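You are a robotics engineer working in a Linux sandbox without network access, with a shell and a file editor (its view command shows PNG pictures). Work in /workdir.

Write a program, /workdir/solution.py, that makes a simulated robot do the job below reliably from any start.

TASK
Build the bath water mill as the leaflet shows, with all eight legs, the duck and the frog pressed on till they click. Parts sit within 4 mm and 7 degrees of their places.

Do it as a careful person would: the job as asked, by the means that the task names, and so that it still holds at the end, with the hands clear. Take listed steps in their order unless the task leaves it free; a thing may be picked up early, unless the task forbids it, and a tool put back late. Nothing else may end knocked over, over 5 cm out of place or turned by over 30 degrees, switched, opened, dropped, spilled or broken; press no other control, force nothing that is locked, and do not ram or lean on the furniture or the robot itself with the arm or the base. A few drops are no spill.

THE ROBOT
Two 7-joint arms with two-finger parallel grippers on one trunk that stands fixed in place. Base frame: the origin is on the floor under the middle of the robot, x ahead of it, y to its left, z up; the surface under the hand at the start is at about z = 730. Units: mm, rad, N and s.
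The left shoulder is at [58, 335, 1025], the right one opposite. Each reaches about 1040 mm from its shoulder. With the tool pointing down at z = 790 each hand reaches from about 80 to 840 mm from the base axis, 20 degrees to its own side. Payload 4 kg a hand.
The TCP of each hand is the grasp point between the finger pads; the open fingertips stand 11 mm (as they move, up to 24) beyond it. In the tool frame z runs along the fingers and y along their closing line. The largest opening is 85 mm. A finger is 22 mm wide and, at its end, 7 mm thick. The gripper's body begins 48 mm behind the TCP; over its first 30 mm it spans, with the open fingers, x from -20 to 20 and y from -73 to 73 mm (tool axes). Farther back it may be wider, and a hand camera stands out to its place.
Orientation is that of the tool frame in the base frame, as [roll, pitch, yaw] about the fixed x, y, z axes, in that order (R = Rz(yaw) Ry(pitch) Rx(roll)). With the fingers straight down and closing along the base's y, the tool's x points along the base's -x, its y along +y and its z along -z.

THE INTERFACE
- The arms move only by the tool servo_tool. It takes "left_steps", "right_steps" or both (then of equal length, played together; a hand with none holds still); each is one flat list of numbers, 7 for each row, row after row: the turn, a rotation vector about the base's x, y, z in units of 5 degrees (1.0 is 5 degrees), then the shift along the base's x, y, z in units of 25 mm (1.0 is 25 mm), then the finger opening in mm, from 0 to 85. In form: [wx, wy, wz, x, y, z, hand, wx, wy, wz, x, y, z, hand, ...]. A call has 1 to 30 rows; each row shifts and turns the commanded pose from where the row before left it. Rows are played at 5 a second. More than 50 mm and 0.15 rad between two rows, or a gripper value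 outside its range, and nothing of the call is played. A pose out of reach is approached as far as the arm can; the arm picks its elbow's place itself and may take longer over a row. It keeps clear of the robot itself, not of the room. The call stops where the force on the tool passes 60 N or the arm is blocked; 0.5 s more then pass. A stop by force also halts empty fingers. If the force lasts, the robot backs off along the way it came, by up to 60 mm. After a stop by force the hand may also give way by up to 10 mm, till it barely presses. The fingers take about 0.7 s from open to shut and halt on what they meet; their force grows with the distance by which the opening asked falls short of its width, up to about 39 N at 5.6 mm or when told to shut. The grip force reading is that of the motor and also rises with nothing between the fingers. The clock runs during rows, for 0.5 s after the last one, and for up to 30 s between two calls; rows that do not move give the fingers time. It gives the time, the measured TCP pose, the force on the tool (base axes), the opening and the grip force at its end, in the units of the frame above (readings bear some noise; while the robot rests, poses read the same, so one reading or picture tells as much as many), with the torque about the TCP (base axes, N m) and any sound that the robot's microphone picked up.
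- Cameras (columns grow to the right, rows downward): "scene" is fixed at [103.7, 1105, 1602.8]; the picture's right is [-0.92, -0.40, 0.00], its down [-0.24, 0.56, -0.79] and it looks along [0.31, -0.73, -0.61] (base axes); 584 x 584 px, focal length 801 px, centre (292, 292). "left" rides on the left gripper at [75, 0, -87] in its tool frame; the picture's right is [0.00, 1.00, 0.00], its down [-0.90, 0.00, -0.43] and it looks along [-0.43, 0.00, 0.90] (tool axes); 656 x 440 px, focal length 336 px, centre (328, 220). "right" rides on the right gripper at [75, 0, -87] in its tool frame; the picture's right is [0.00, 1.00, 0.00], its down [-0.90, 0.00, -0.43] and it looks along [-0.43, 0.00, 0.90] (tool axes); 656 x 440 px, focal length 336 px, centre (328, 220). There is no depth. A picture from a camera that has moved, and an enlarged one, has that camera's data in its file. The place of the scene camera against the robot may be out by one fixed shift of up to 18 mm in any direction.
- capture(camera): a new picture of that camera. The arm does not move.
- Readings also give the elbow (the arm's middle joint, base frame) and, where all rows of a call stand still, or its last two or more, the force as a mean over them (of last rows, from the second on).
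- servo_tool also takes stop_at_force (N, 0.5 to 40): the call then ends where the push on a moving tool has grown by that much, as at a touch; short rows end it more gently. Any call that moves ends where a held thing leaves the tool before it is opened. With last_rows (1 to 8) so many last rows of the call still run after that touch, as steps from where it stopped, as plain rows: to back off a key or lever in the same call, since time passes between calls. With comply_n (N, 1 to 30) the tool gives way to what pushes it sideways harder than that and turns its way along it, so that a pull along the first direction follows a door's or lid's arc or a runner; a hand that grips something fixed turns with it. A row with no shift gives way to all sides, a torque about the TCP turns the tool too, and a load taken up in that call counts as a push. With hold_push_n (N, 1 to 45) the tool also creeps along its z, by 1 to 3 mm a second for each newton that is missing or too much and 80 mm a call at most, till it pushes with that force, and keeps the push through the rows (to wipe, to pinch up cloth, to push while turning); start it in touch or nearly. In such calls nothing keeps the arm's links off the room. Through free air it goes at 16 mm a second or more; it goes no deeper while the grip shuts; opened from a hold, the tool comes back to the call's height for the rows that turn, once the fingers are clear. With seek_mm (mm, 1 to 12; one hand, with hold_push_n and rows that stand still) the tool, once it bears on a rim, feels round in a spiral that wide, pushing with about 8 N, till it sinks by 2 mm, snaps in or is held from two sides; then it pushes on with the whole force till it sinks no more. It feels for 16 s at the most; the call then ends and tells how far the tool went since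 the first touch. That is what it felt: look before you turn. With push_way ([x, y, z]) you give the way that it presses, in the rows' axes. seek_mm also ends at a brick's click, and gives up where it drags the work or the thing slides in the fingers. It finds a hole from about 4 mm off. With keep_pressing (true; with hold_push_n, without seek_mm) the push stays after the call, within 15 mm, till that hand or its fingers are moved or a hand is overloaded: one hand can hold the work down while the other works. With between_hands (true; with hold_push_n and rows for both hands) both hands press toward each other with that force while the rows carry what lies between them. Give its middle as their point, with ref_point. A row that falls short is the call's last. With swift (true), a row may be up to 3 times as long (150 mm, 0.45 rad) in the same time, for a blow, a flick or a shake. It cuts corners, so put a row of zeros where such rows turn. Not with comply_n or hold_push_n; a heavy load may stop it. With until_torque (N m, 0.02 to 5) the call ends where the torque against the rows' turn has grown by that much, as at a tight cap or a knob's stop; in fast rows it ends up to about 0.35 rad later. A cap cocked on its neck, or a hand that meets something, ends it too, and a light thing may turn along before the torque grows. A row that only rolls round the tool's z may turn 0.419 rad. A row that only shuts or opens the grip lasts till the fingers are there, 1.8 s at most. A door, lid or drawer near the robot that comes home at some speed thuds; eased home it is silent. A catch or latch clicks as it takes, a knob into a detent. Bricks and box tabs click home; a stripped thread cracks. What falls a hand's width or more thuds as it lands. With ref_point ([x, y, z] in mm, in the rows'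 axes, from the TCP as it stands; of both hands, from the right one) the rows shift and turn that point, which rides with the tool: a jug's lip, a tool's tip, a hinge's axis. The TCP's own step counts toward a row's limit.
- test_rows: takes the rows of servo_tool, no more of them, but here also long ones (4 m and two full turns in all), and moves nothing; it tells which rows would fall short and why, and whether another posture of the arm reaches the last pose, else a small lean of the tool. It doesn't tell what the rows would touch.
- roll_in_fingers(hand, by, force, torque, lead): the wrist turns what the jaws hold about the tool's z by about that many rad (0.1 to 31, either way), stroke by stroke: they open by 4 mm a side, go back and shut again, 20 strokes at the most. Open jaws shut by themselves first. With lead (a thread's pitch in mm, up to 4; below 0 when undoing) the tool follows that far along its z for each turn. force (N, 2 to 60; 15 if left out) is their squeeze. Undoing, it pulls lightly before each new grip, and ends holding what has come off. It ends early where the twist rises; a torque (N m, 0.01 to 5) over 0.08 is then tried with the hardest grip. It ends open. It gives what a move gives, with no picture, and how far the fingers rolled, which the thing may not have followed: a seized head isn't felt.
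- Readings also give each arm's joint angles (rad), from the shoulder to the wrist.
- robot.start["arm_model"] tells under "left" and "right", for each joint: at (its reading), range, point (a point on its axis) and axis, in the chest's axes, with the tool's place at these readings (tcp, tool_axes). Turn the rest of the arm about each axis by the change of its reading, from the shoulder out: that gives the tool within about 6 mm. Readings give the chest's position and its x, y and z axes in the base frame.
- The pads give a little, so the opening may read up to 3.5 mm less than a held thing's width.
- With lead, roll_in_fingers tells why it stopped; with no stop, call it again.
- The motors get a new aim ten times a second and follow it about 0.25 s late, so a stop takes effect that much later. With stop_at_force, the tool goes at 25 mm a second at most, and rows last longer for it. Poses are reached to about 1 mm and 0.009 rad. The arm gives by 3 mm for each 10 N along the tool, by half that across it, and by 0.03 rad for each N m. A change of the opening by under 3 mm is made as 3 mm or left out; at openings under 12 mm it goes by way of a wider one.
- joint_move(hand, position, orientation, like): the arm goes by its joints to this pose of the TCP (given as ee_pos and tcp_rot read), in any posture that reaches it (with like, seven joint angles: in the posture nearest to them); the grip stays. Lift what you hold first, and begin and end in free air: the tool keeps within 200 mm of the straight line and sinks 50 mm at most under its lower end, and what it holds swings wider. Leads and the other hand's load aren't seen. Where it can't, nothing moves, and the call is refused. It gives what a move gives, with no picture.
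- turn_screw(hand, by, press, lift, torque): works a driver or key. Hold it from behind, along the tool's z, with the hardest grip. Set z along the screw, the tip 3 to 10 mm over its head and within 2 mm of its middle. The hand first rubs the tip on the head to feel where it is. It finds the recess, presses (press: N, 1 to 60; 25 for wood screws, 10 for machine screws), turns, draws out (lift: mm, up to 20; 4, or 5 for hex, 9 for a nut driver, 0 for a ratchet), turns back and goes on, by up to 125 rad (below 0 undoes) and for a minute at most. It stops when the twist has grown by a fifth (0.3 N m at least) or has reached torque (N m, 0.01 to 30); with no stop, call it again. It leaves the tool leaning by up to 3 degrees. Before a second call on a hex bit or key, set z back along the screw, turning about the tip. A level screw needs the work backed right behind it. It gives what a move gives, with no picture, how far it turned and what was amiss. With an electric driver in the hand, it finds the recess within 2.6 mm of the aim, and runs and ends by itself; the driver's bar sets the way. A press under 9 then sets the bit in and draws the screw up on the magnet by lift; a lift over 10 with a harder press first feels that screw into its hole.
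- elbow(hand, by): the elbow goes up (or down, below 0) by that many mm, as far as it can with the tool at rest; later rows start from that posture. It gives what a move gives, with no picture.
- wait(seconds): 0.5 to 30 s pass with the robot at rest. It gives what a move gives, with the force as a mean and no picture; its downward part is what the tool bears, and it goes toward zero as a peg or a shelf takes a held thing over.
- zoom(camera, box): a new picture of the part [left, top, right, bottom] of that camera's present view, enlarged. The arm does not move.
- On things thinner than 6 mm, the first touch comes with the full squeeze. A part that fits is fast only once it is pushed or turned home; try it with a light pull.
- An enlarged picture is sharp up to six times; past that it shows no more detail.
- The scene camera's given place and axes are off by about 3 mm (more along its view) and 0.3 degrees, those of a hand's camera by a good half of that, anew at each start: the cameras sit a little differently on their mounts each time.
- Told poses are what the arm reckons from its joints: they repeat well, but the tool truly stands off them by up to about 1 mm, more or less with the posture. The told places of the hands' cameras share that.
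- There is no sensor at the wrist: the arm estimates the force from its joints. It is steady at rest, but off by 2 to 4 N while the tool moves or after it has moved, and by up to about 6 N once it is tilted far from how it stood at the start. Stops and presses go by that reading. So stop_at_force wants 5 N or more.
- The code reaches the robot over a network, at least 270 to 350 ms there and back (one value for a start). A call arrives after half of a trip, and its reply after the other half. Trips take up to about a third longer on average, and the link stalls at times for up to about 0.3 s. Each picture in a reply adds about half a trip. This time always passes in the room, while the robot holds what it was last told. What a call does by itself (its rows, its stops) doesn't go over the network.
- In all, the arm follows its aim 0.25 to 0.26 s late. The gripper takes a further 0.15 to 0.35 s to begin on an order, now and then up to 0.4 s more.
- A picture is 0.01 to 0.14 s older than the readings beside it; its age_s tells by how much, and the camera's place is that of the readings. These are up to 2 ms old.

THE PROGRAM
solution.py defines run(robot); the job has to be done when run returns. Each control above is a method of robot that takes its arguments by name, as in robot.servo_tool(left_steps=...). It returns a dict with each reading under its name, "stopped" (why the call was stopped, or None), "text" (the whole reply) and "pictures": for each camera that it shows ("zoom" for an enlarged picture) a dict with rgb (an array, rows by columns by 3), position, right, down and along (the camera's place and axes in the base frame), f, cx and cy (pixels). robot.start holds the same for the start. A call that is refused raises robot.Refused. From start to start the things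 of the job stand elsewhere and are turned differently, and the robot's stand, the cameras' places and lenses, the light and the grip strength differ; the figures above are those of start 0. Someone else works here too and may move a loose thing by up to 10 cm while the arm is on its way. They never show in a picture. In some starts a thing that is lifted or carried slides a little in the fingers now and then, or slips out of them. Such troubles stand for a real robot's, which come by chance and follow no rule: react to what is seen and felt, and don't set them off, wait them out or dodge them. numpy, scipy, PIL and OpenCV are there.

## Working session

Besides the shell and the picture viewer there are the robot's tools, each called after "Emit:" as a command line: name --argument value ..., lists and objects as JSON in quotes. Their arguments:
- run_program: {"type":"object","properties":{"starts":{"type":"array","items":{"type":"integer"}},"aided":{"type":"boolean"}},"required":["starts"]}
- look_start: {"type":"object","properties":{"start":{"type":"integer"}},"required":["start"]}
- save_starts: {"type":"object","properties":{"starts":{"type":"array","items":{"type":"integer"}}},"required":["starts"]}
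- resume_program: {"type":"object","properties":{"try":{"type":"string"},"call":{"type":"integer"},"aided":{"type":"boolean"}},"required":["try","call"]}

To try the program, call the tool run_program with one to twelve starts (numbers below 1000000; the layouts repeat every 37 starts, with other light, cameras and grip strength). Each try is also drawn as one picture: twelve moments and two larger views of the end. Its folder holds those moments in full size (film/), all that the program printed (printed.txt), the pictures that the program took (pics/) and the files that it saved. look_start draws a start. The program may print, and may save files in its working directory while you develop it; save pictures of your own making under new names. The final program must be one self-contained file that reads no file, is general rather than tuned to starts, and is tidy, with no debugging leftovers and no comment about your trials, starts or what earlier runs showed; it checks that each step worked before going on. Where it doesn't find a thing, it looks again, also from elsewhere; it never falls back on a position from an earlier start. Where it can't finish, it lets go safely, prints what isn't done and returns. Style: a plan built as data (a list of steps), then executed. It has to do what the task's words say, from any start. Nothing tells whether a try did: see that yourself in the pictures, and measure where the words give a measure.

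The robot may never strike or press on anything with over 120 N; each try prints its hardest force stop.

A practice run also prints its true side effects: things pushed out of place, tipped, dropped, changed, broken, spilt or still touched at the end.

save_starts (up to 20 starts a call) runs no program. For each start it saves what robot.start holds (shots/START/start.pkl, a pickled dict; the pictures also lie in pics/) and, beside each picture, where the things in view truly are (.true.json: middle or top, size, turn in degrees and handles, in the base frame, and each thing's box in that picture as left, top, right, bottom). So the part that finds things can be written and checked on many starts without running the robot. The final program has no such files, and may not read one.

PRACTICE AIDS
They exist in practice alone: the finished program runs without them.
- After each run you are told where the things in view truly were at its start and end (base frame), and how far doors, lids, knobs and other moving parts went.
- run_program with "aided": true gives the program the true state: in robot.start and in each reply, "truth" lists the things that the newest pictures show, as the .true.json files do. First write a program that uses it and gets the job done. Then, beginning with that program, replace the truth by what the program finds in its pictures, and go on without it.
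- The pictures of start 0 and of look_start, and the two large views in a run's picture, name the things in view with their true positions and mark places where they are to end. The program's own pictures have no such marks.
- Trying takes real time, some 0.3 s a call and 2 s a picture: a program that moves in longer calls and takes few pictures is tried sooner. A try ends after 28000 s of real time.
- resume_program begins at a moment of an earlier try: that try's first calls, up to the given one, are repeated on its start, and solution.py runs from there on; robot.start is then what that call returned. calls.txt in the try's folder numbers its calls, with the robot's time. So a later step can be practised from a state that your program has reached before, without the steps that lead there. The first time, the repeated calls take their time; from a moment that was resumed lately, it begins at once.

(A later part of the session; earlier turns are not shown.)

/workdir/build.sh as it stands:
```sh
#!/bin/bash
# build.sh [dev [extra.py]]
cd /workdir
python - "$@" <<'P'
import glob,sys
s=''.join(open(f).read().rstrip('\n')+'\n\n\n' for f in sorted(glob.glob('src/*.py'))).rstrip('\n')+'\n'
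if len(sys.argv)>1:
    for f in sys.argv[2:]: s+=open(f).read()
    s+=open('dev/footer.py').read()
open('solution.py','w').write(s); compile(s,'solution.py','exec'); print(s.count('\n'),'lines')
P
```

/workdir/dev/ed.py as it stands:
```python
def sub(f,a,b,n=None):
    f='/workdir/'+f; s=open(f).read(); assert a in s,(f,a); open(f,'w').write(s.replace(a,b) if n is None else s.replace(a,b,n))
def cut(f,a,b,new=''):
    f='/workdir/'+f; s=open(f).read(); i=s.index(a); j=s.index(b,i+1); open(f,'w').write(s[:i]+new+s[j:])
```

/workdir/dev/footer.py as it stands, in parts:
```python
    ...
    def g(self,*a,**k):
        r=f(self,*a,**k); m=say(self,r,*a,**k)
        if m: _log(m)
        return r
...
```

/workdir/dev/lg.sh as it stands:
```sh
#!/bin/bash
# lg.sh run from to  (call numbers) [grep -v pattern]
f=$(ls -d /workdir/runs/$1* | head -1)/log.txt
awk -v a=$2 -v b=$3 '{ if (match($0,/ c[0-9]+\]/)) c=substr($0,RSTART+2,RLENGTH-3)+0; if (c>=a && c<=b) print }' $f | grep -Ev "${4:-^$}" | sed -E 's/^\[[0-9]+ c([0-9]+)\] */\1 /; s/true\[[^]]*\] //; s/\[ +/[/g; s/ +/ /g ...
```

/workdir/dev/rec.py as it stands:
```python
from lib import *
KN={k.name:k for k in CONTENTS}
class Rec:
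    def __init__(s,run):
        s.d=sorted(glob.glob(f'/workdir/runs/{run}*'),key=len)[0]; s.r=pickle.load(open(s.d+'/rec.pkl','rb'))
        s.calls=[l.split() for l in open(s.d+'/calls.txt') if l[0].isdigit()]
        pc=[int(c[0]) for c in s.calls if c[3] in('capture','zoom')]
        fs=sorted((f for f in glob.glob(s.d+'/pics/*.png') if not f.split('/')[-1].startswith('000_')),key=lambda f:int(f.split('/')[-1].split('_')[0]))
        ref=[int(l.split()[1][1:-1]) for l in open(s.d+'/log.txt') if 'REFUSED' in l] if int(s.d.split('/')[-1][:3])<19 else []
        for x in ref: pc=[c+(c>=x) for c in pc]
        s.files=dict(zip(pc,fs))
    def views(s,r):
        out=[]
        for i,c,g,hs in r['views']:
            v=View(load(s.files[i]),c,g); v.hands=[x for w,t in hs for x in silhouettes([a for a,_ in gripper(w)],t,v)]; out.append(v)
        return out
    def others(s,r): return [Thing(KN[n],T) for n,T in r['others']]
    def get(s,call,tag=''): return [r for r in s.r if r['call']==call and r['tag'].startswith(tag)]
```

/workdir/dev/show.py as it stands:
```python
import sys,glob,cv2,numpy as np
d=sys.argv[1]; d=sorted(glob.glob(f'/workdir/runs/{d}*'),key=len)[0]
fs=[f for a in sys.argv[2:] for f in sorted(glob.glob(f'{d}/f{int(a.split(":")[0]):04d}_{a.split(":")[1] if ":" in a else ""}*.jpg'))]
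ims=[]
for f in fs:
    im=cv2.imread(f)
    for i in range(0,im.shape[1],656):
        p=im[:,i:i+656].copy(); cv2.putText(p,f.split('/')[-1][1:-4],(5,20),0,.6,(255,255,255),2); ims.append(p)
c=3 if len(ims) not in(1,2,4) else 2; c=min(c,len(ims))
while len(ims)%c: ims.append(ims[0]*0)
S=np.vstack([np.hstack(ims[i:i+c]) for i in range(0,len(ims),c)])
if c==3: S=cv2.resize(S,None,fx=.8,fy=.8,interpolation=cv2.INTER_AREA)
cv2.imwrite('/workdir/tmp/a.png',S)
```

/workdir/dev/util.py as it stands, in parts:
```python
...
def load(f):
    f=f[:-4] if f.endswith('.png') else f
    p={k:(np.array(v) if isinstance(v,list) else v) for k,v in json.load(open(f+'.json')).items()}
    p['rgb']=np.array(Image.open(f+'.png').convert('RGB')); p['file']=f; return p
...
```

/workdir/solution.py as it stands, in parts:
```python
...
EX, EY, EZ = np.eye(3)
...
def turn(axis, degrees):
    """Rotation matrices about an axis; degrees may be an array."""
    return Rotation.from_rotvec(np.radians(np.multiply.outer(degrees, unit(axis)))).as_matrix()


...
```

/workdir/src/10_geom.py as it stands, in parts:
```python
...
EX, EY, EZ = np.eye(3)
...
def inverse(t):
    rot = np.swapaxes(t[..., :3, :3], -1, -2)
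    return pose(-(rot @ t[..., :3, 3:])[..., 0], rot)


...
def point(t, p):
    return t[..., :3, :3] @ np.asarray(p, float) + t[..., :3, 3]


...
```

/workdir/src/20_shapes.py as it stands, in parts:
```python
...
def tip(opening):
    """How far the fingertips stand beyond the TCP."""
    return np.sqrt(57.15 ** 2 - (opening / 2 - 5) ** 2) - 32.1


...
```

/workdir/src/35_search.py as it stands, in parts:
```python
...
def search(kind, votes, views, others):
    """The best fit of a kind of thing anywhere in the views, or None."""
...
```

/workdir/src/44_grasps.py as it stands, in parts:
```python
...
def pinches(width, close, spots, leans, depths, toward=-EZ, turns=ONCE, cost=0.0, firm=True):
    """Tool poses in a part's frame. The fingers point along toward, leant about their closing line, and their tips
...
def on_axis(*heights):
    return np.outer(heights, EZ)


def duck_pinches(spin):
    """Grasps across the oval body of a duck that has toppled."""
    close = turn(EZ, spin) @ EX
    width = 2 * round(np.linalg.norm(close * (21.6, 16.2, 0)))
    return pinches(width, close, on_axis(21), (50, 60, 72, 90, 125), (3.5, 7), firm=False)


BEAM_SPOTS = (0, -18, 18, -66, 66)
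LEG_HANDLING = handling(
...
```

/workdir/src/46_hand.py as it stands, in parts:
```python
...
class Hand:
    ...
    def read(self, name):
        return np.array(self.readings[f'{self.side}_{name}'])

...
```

View /workdir/runs/022_start37/film.png

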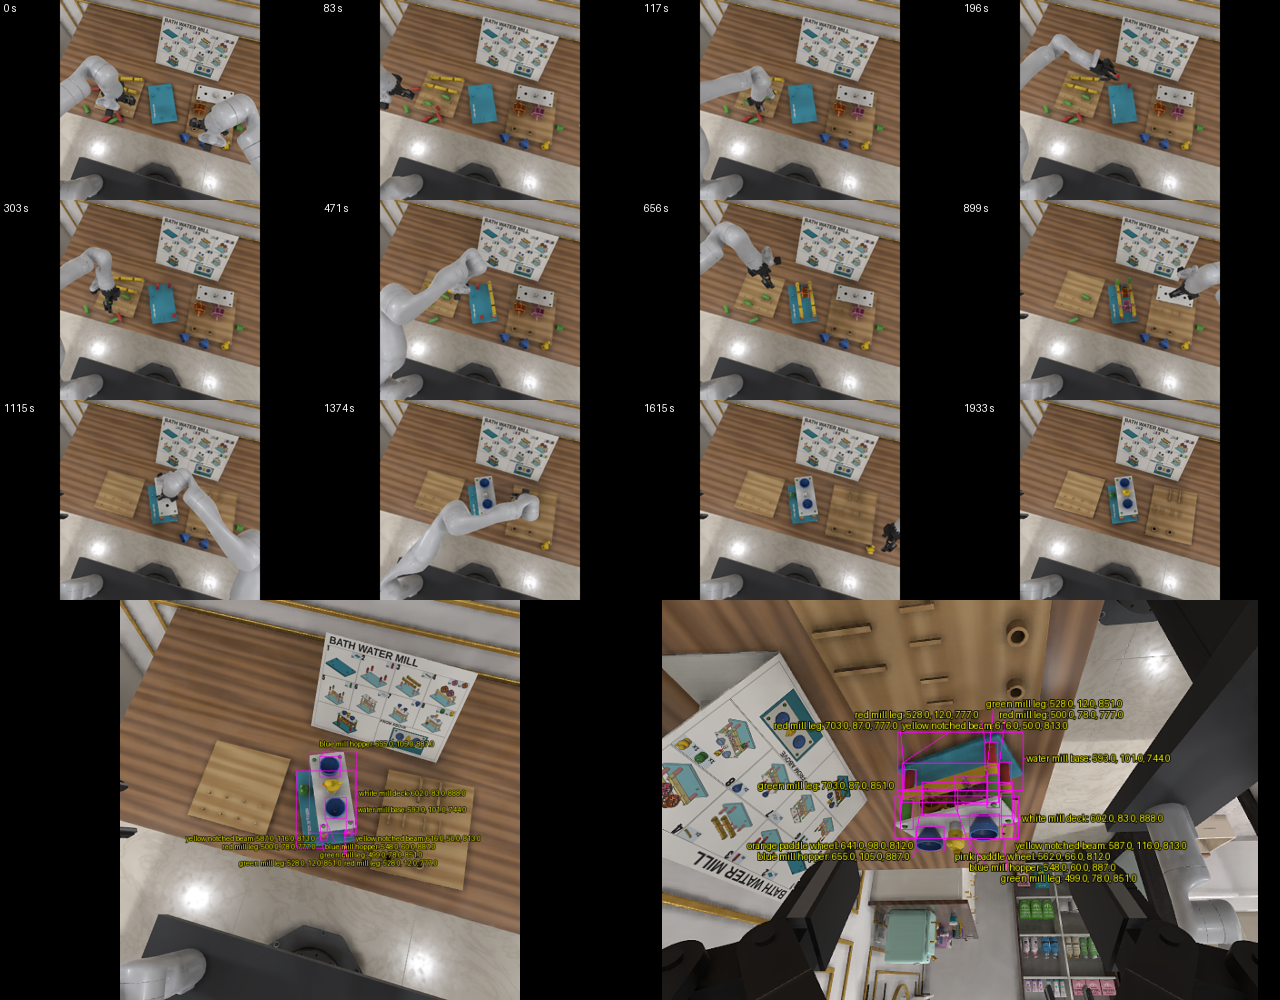

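```bash
cd /workdir; W=220 dev/lg.sh 022_start37 795 862 'watch|STOCK'; python dev/show.py 022_start37 $(grep -E "measure" runs/022_start37/log.txt | awk '{gsub(/[c\]]/,"",$2); if ($2>795 && $2<950) print $2":measure"}'); grep -l "duck slipped\|frog slipped" runs/*/log.txt; grep -h "slipped out" runs/*/log.txt | sort | uniq -c
```

```text
796 check 0.78/175 mv=[0.1 -0.8 -0.6] rot=[2.2 0.6 1.6] 
796 check 0.63/76 mv=[-0.1 0.8 -0.3] rot=[-2.3 -2.2 -0.1] d=[1 1.6 -0.6] tilt=0 yaw=-80.0
796 check 0.70/76 mv=[-0.1 0.6 -0.3] rot=[-2.2 1.3 -0.4] d=[0.6 1.1 -0.7] tilt=0 yaw=68.0
796 DONE frog local [-49.9 -52 15.9] err [0.6 2.8] todo 1 cpu 99 real 696
805 inspect-refine duck 0.90/357 mv=[-0.2 -0 0.1] turn=1 z=[0.64, -0.72, -0.26] 
805 MOVE duck: right duck at [447.5 -315.4 746.9] z-0.3 cost 8.5 w40 gap 10.0 tilt 45 lean 60 rest ([580.0, 280.0, 738.0], 1.0)
808 confirm 0.73/152 mv=[-0.3 -0.4 -0.2] rot=[0.5 -0.6 -0.4] 
814 shut 39.6 F [1.6 0 -0.1]
817 measure 0.56/103 mv=[-0.4 0.1 0.3] rot=[-0.7 0.5 0.4] 
819 ! right joint_move stopped (right hand): the held thing left the tool; the commanded pose heard: thud [470.4 -305.5 1013.6] [1.6 -0.2 -3.4]
Step 8: the right arm was stopped: stopped (right hand): the held thing left the tool; the commanded pose is now the measured one.
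820 measure 0.00/22 mv=[0 0 0] rot=[0 0 0] 
Step 8: the duck slipped out.
runs/013_start6/log.txt
runs/016_start3/log.txt
runs/022_start37/log.txt
      1 Step 2: the green leg slipped out.
      1 Step 2: the hopper slipped out.
      4 Step 2: the red leg slipped out.
      3 Step 3: the beam slipped out.
      1 Step 4: the pink wheel slipped out.
      5 Step 5: the green leg slipped out.
      1 Step 7: the hopper slipped out.
      4 Step 8: the duck slipped out.
      1 Step 8: the frog slipped out.
```

View /workdir/tmp/a.png

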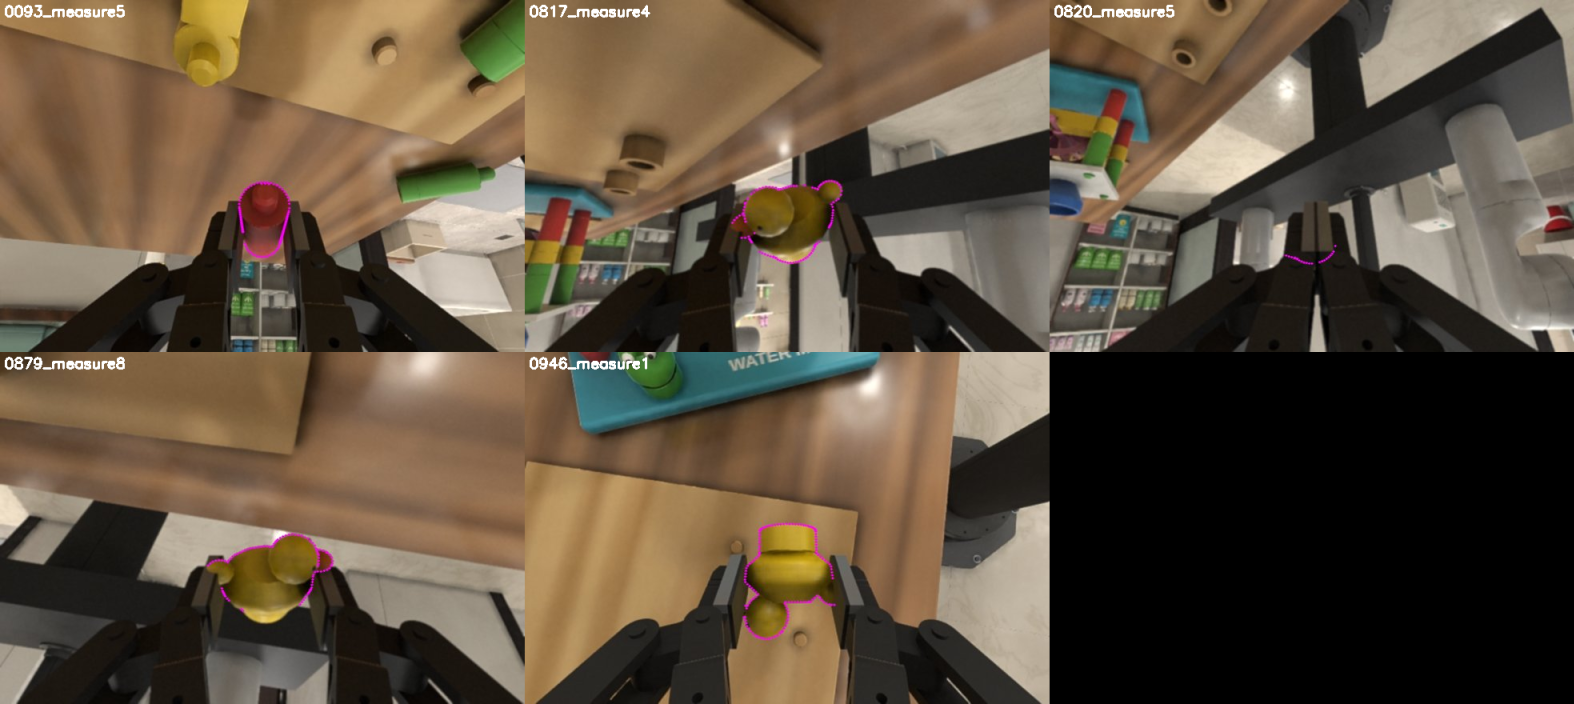

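```bash
cd /workdir; cat > dev/slips.py <<'P'
import glob,re,collections
st=collections.defaultdict(lambda:[0,0]); ev=[]
for f in sorted(glob.glob('/workdir/runs/0[12][0-9]_*/log.txt')):
    run=f.split('/')[-2]
    if run[:3] in('014','017','018','020','021'): continue
    L=open(f).read().split('\n'); cur=None; held=False
    for l in L:
        m=re.search(r'c(\d+)\] MOVE [^:]+: (\w+) (.+) at .* z(\S+) cost \S+ w(\d+) .*tilt (\d+) lean (\d+) rest (.*)',l)
        if m: cur=m; held=False; continue
        if cur and ' shut ' in l and not held: held=True; key=(cur[3].split()[-1],cur[5] if 'duck' in cur[3] else '', 'rest' if cur[8]!='None' else 'seat'); st[key][0]+=1; w=l.split('shut')[1].split()[0]
        if cur and held and 'left the tool' in l and '!' in l: how=l.split('!')[1].split()[1]+' '+l.split('[')[-2]
        if cur and 'slipped out' in l: st[key][1]+=1; ev.append((run,cur[1],key,'z',cur[4],'tilt',cur[6],'lean',cur[7],w,how)); how=''
for k in sorted(st): print(k,st[k])
for e in ev: print(*e)
P
python dev/slips.py
```

```text
('beam', '', 'rest') [4, 0]
('beam', '', 'seat') [87, 3]
('deck', '', 'seat') [38, 0]
('duck', '32', 'seat') [40, 1]
('duck', '40', 'rest') [2, 1]
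('duck', '42', 'rest') [4, 0]
('duck', '44', 'rest') [28, 2]
('frog', '', 'rest') [21, 0]
('frog', '', 'seat') [40, 1]
('hopper', '', 'rest') [3, 1]
('hopper', '', 'seat') [78, 1]
('leg', '', 'rest') [48, 2]
('leg', '', 'seat') [351, 8]
('wheel', '', 'rest') [2, 0]
('wheel', '', 'seat') [85, 1]
013_start6 582 ('leg', '', 'seat') z -0.0 tilt 25 lean 65 20.8 servo_tool 468.2 350.3 818. ] 
013_start6 862 ('duck', '44', 'rest') z 0.1 tilt 32 lean 50 41.9 joint_move  473.9 -335.7  810.4] 
013_start7 476 ('leg', '', 'seat') z 0.0 tilt 25 lean 65 20.9 servo_tool 509.6 193.2 818.6] 
013_start7 586 ('leg', '', 'rest') z -0.0 tilt 0 lean 90 60.9 joint_move 514.2 226.9 802.1] 
013_start9 175 ('leg', '', 'rest') z -0.2 tilt 25 lean 75 20.8 servo_tool 519.6 522.7 836.1] 
015_start15 267 ('beam', '', 'seat') z 1.0 tilt 2 lean 0 17.9 joint_move 614.2 297.9 848.9] 
015_start17 645 ('hopper', '', 'seat') z 1.0 tilt 0 lean 0 53.7 joint_move  414.3 -142.7  890.6] 
016_start20 119 ('leg', '', 'seat') z -0.0 tilt 25 lean 65 20.4 joint_move 395.3 -53.1 939.2] 
016_start20 588 ('wheel', '', 'seat') z 1.0 tilt 0 lean 2 36.0 joint_move  525.  -243.7  897.4] 
016_start25 205 ('hopper', '', 'rest') z 0.5 tilt 33 lean 30 53.5 servo_tool  501.1 -125.   814.8] 
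016_start25 479 ('beam', '', 'seat') z 1.0 tilt 0 lean 0 18.0 servo_tool 450.7 479.4 810.9] 
016_start3 785 ('frog', '', 'seat') z 1.0 tilt 30 lean 30 34.3 joint_move  447.5 -155.2  875.3] 
016_start3 940 ('duck', '32', 'seat') z 1.0 tilt 0 lean 0 32.3 joint_move 515.2 225.1 959. ] 
019_start14 208 ('leg', '', 'seat') z -0.0 tilt 36 lean 55 20.9 servo_tool 489.4 522.5 810.8] 
019_start14 555 ('leg', '', 'seat') z -0.0 tilt 45 lean 45 20.9 joint_move 429.9 229.9 942.2] 
019_start20 37 ('leg', '', 'seat') z 1.0 tilt 15 lean 15 20.9 joint_move 602.5 112.8 818.5] 
019_start25 246 ('beam', '', 'seat') z 1.0 tilt 1 lean 0 18.0 joint_move 578.9 126.6 870.1] 
019_start39 477 ('leg', '', 'seat') z 0.0 tilt 35 lean 55 20.8 joint_move 544.4 210.6 822.3] 
019_start45 96 ('leg', '', 'seat') z 0.0 tilt 24 lean 65 20.9 joint_move 689.3  34.8 859.9] 
022_start37 805 ('duck', '40', 'rest') z -0.3 tilt 45 lean 60 39.6 joint_move  470.4 -305.5 1013.6] 
022_start37 867 ('duck', '44', 'rest') z 0.1 tilt 25 lean 60 42.2 joint_move 483.3 289.3 973.6] 
```

```bash
cd /workdir/dev; cat > o10.py <<'P'
from rec import *
import re
for f in sorted(glob.glob('/workdir/runs/0[12][0-9]_*/log.txt')):
    run=f.split('/')[-2]
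    if run[:3] in('014','017','018','020','021'): continue
    L=open(f).read().split('\n')
    for i,l in enumerate(L):
        m=re.search(r'c(\d+)\] MOVE [^:]+: (\w+) duck at \[(.*?)\] z(\S+) cost \S+ w(4\d|38) .*tilt (\d+) lean (\d+) rest \(\[(.*?)\]',l)
        if not m: continue
        R=pickle.load(open(f[:-7]+'rec.pkl','rb')); c=int(m[1]); end=next(x for x in L[i+1:] if 'let go' in x or 'slipped' in x or 'MOVE' in x)
        sh=next(x for x in L[i+1:] if 'shut' in x); 
        ms=[r for r in R if r['call']>c and r['tag']=='measure' and r['kind']=='duck' and r['call']<c+26]
        if not ms: continue
        out=[]
        for r in ms[:2]:
            hs=r['views'][0][3]; tool=hs[0][1]; g=inverse(tool)@r['pose']; cen=point(g,21*EZ)
            out.append(f"d={tip(hs[0][0])-cen[2]:.1f} x={cen[0]:.1f} spin={np.degrees(np.arctan(g[1,1]/g[1,0])):.0f} w{hs[0][0]}")
        a=np.array(m[3].split(),float); b=np.array(m[8].split(','),float)
        t0=int(sh[1:].split()[0]); t1=end[1:].split()[0] if 'let go' in end else 'SLIP'
        print(run,c,'w',m[5],sh.split('shut')[1].split()[0],'lean',m[7],'dist',round(np.linalg.norm(a-b)),'t',t1 if t1=='SLIP' else int(t1)-t0,*out)
P
python o10.py
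```

```text
013_start2 789 w 44 41.9 lean 50 dist 599 t 25 d=6.8 x=0.9 spin=6 w42 d=7.2 x=1.2 spin=7 w42
013_start4 837 w 44 42.0 lean 50 dist 302 t 34 d=7.4 x=0.1 spin=8 w42
013_start6 862 w 44 41.9 lean 50 dist 307 t SLIP d=7.0 x=0.4 spin=-7 w42
013_start6 923 w 44 41.9 lean 60 dist 565 t 27 d=5.1 x=1.4 spin=7 w42 d=3.6 x=1.3 spin=7 w42
013_start8 838 w 44 42.0 lean 50 dist 304 t 22 d=6.9 x=0.0 spin=7 w42 d=5.7 x=-0.7 spin=7 w42
013_start9 1007 w 44 41.9 lean 50 dist 307 t 42 d=6.4 x=0.5 spin=4 w42
015_start10 797 w 44 42.0 lean 50 dist 296 t 22 d=3.8 x=0.3 spin=-0 w42 d=4.3 x=-1.4 spin=1 w42
015_start11 739 w 44 42.1 lean 60 dist 610 t 29 d=6.8 x=-0.6 spin=-2 w42 d=7.1 x=-0.9 spin=-2 w42
015_start12 848 w 44 42.0 lean 60 dist 287 t 26 d=6.7 x=-1.4 spin=-1 w42 d=6.0 x=-1.6 spin=-1 w42
015_start15 907 w 44 42.0 lean 50 dist 599 t 25 d=3.1 x=0.6 spin=1 w42 d=3.3 x=0.5 spin=0 w42
015_start16 768 w 44 42.2 lean 60 dist 659 t 30 d=6.9 x=-1.0 spin=-2 w42 d=7.4 x=-0.2 spin=-2 w42
015_start17 909 w 44 42.0 lean 50 dist 609 t 26 d=7.0 x=-0.0 spin=-1 w42 d=7.4 x=1.0 spin=-10 w41
015_start18 962 w 44 42.0 lean 60 dist 612 t 32 d=7.0 x=-2.2 spin=3 w42 d=8.3 x=-1.8 spin=3 w42
016_start0 751 w 40 40.0 lean 60 dist 612 t 31 d=2.7 x=1.4 spin=-27 w40 d=-2.8 x=-3.9 spin=-25 w40
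016_start19 736 w 44 41.9 lean 60 dist 607 t 21 d=4.5 x=-1.8 spin=-2 w42 d=4.5 x=-0.4 spin=-1 w42
016_start21 1020 w 44 41.2 lean 50 dist 607 t SLIP d=7.3 x=-1.1 spin=13 w41 d=6.9 x=-0.7 spin=14 w41
016_start21 1027 w 42 41.2 lean 60 dist 608 t 32 d=7.3 x=-1.1 spin=13 w41 d=6.9 x=-0.7 spin=14 w41
016_start26 817 w 44 41.9 lean 60 dist 602 t 28 d=6.5 x=-1.1 spin=3 w42 d=7.5 x=-1.0 spin=3 w42
016_start3 904 w 44 41.9 lean 50 dist 570 t 29 d=3.9 x=-0.8 spin=4 w42 d=4.4 x=-0.6 spin=3 w42
016_start3 1005 w 44 42.2 lean 60 dist 574 t 25 d=3.6 x=-0.8 spin=-0 w42 d=4.6 x=0.3 spin=0 w42
016_start3 1086 w 44 41.9 lean 50 dist 507 t 35 d=4.2 x=-0.2 spin=-2 w42 d=4.9 x=-0.9 spin=-0 w42
019_start21 813 w 42 41.2 lean 60 dist 425 t 29 d=7.7 x=-0.3 spin=15 w41 d=8.1 x=-0.0 spin=15 w41
019_start24 876 w 44 42.0 lean 60 dist 270 t 19 d=7.6 x=0.1 spin=-2 w42 d=8.2 x=1.6 spin=-2 w42
019_start39 921 w 44 42.0 lean 60 dist 598 t 36 d=6.6 x=-0.6 spin=-1 w42 d=7.2 x=-1.0 spin=-1 w42
019_start41 881 w 44 42.0 lean 50 dist 675 t 25 d=4.3 x=0.5 spin=1 w42 d=5.1 x=0.3 spin=1 w42
019_start43 750 w 42 41.2 lean 60 dist 308 t 21 d=3.2 x=-1.1 spin=-18 w41 d=2.3 x=0.2 spin=-18 w41
019_start45 842 w 44 42.0 lean 50 dist 267 t 23 d=2.5 x=-0.0 spin=0 w42 d=3.7 x=-0.6 spin=1 w42
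019_start47 806 w 44 42.2 lean 50 dist 278 t 21 d=2.6 x=-0.7 spin=5 w42 d=4.2 x=-1.0 spin=4 w42
019_start49 839 w 44 42.0 lean 60 dist 429 t 25 d=7.5 x=-0.5 spin=2 w42 d=6.5 x=1.7 spin=2 w42
019_start52 756 w 44 42.0 lean 60 dist 193 t 22 d=8.0 x=-0.5 spin=2 w42 d=8.0 x=0.9 spin=2 w42
022_start37 805 w 40 39.6 lean 60 dist 610 t SLIP d=3.0 x=0.2 spin=-29 w40 d=4.6 x=0.7 spin=-30 w24
022_start37 867 w 44 42.2 lean 60 dist 640 t SLIP d=7.2 x=-0.2 spin=-2 w42
022_start37 933 w 42 41.1 lean 50 dist 85 t 20 d=3.5 x=-0.3 spin=-15 w41 d=3.5 x=0.8 spin=-15 w41
022_start54 894 w 44 42.0 lean 50 dist 230 t 24 d=6.2 x=-0.9 spin=1 w42 d=6.3 x=-0.6 spin=-0 w42
022_start55 870 w 44 41.9 lean 50 dist 614 t 32 d=3.7 x=0.2 spin=3 w42 d=5.1 x=-0.6 spin=3 w42
```

```bash
cd /workdir/dev; python - <<'P'
from ed import *
cut('src/44_grasps.py','def duck_pinches','BEAM_SPOTS','''def duck_pinches(spin):
    """Grasps across the oval body of a duck that has toppled; oblique ones hold badly."""
    close = turn(EZ, spin) @ EX
    width, cost = 2 * round(np.linalg.norm(close * (21.6, 16.2, 0))), 6 * np.sin(np.radians(2 * spin)) ** 4
    return pinches(width, close, on_axis(21), (50, 60, 72, 90, 125), (3.5, 7), cost=cost, firm=False)


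''')
P
cd ..; ./build.sh dev; python -c "
import solution"
```

```text
2134 lines
```

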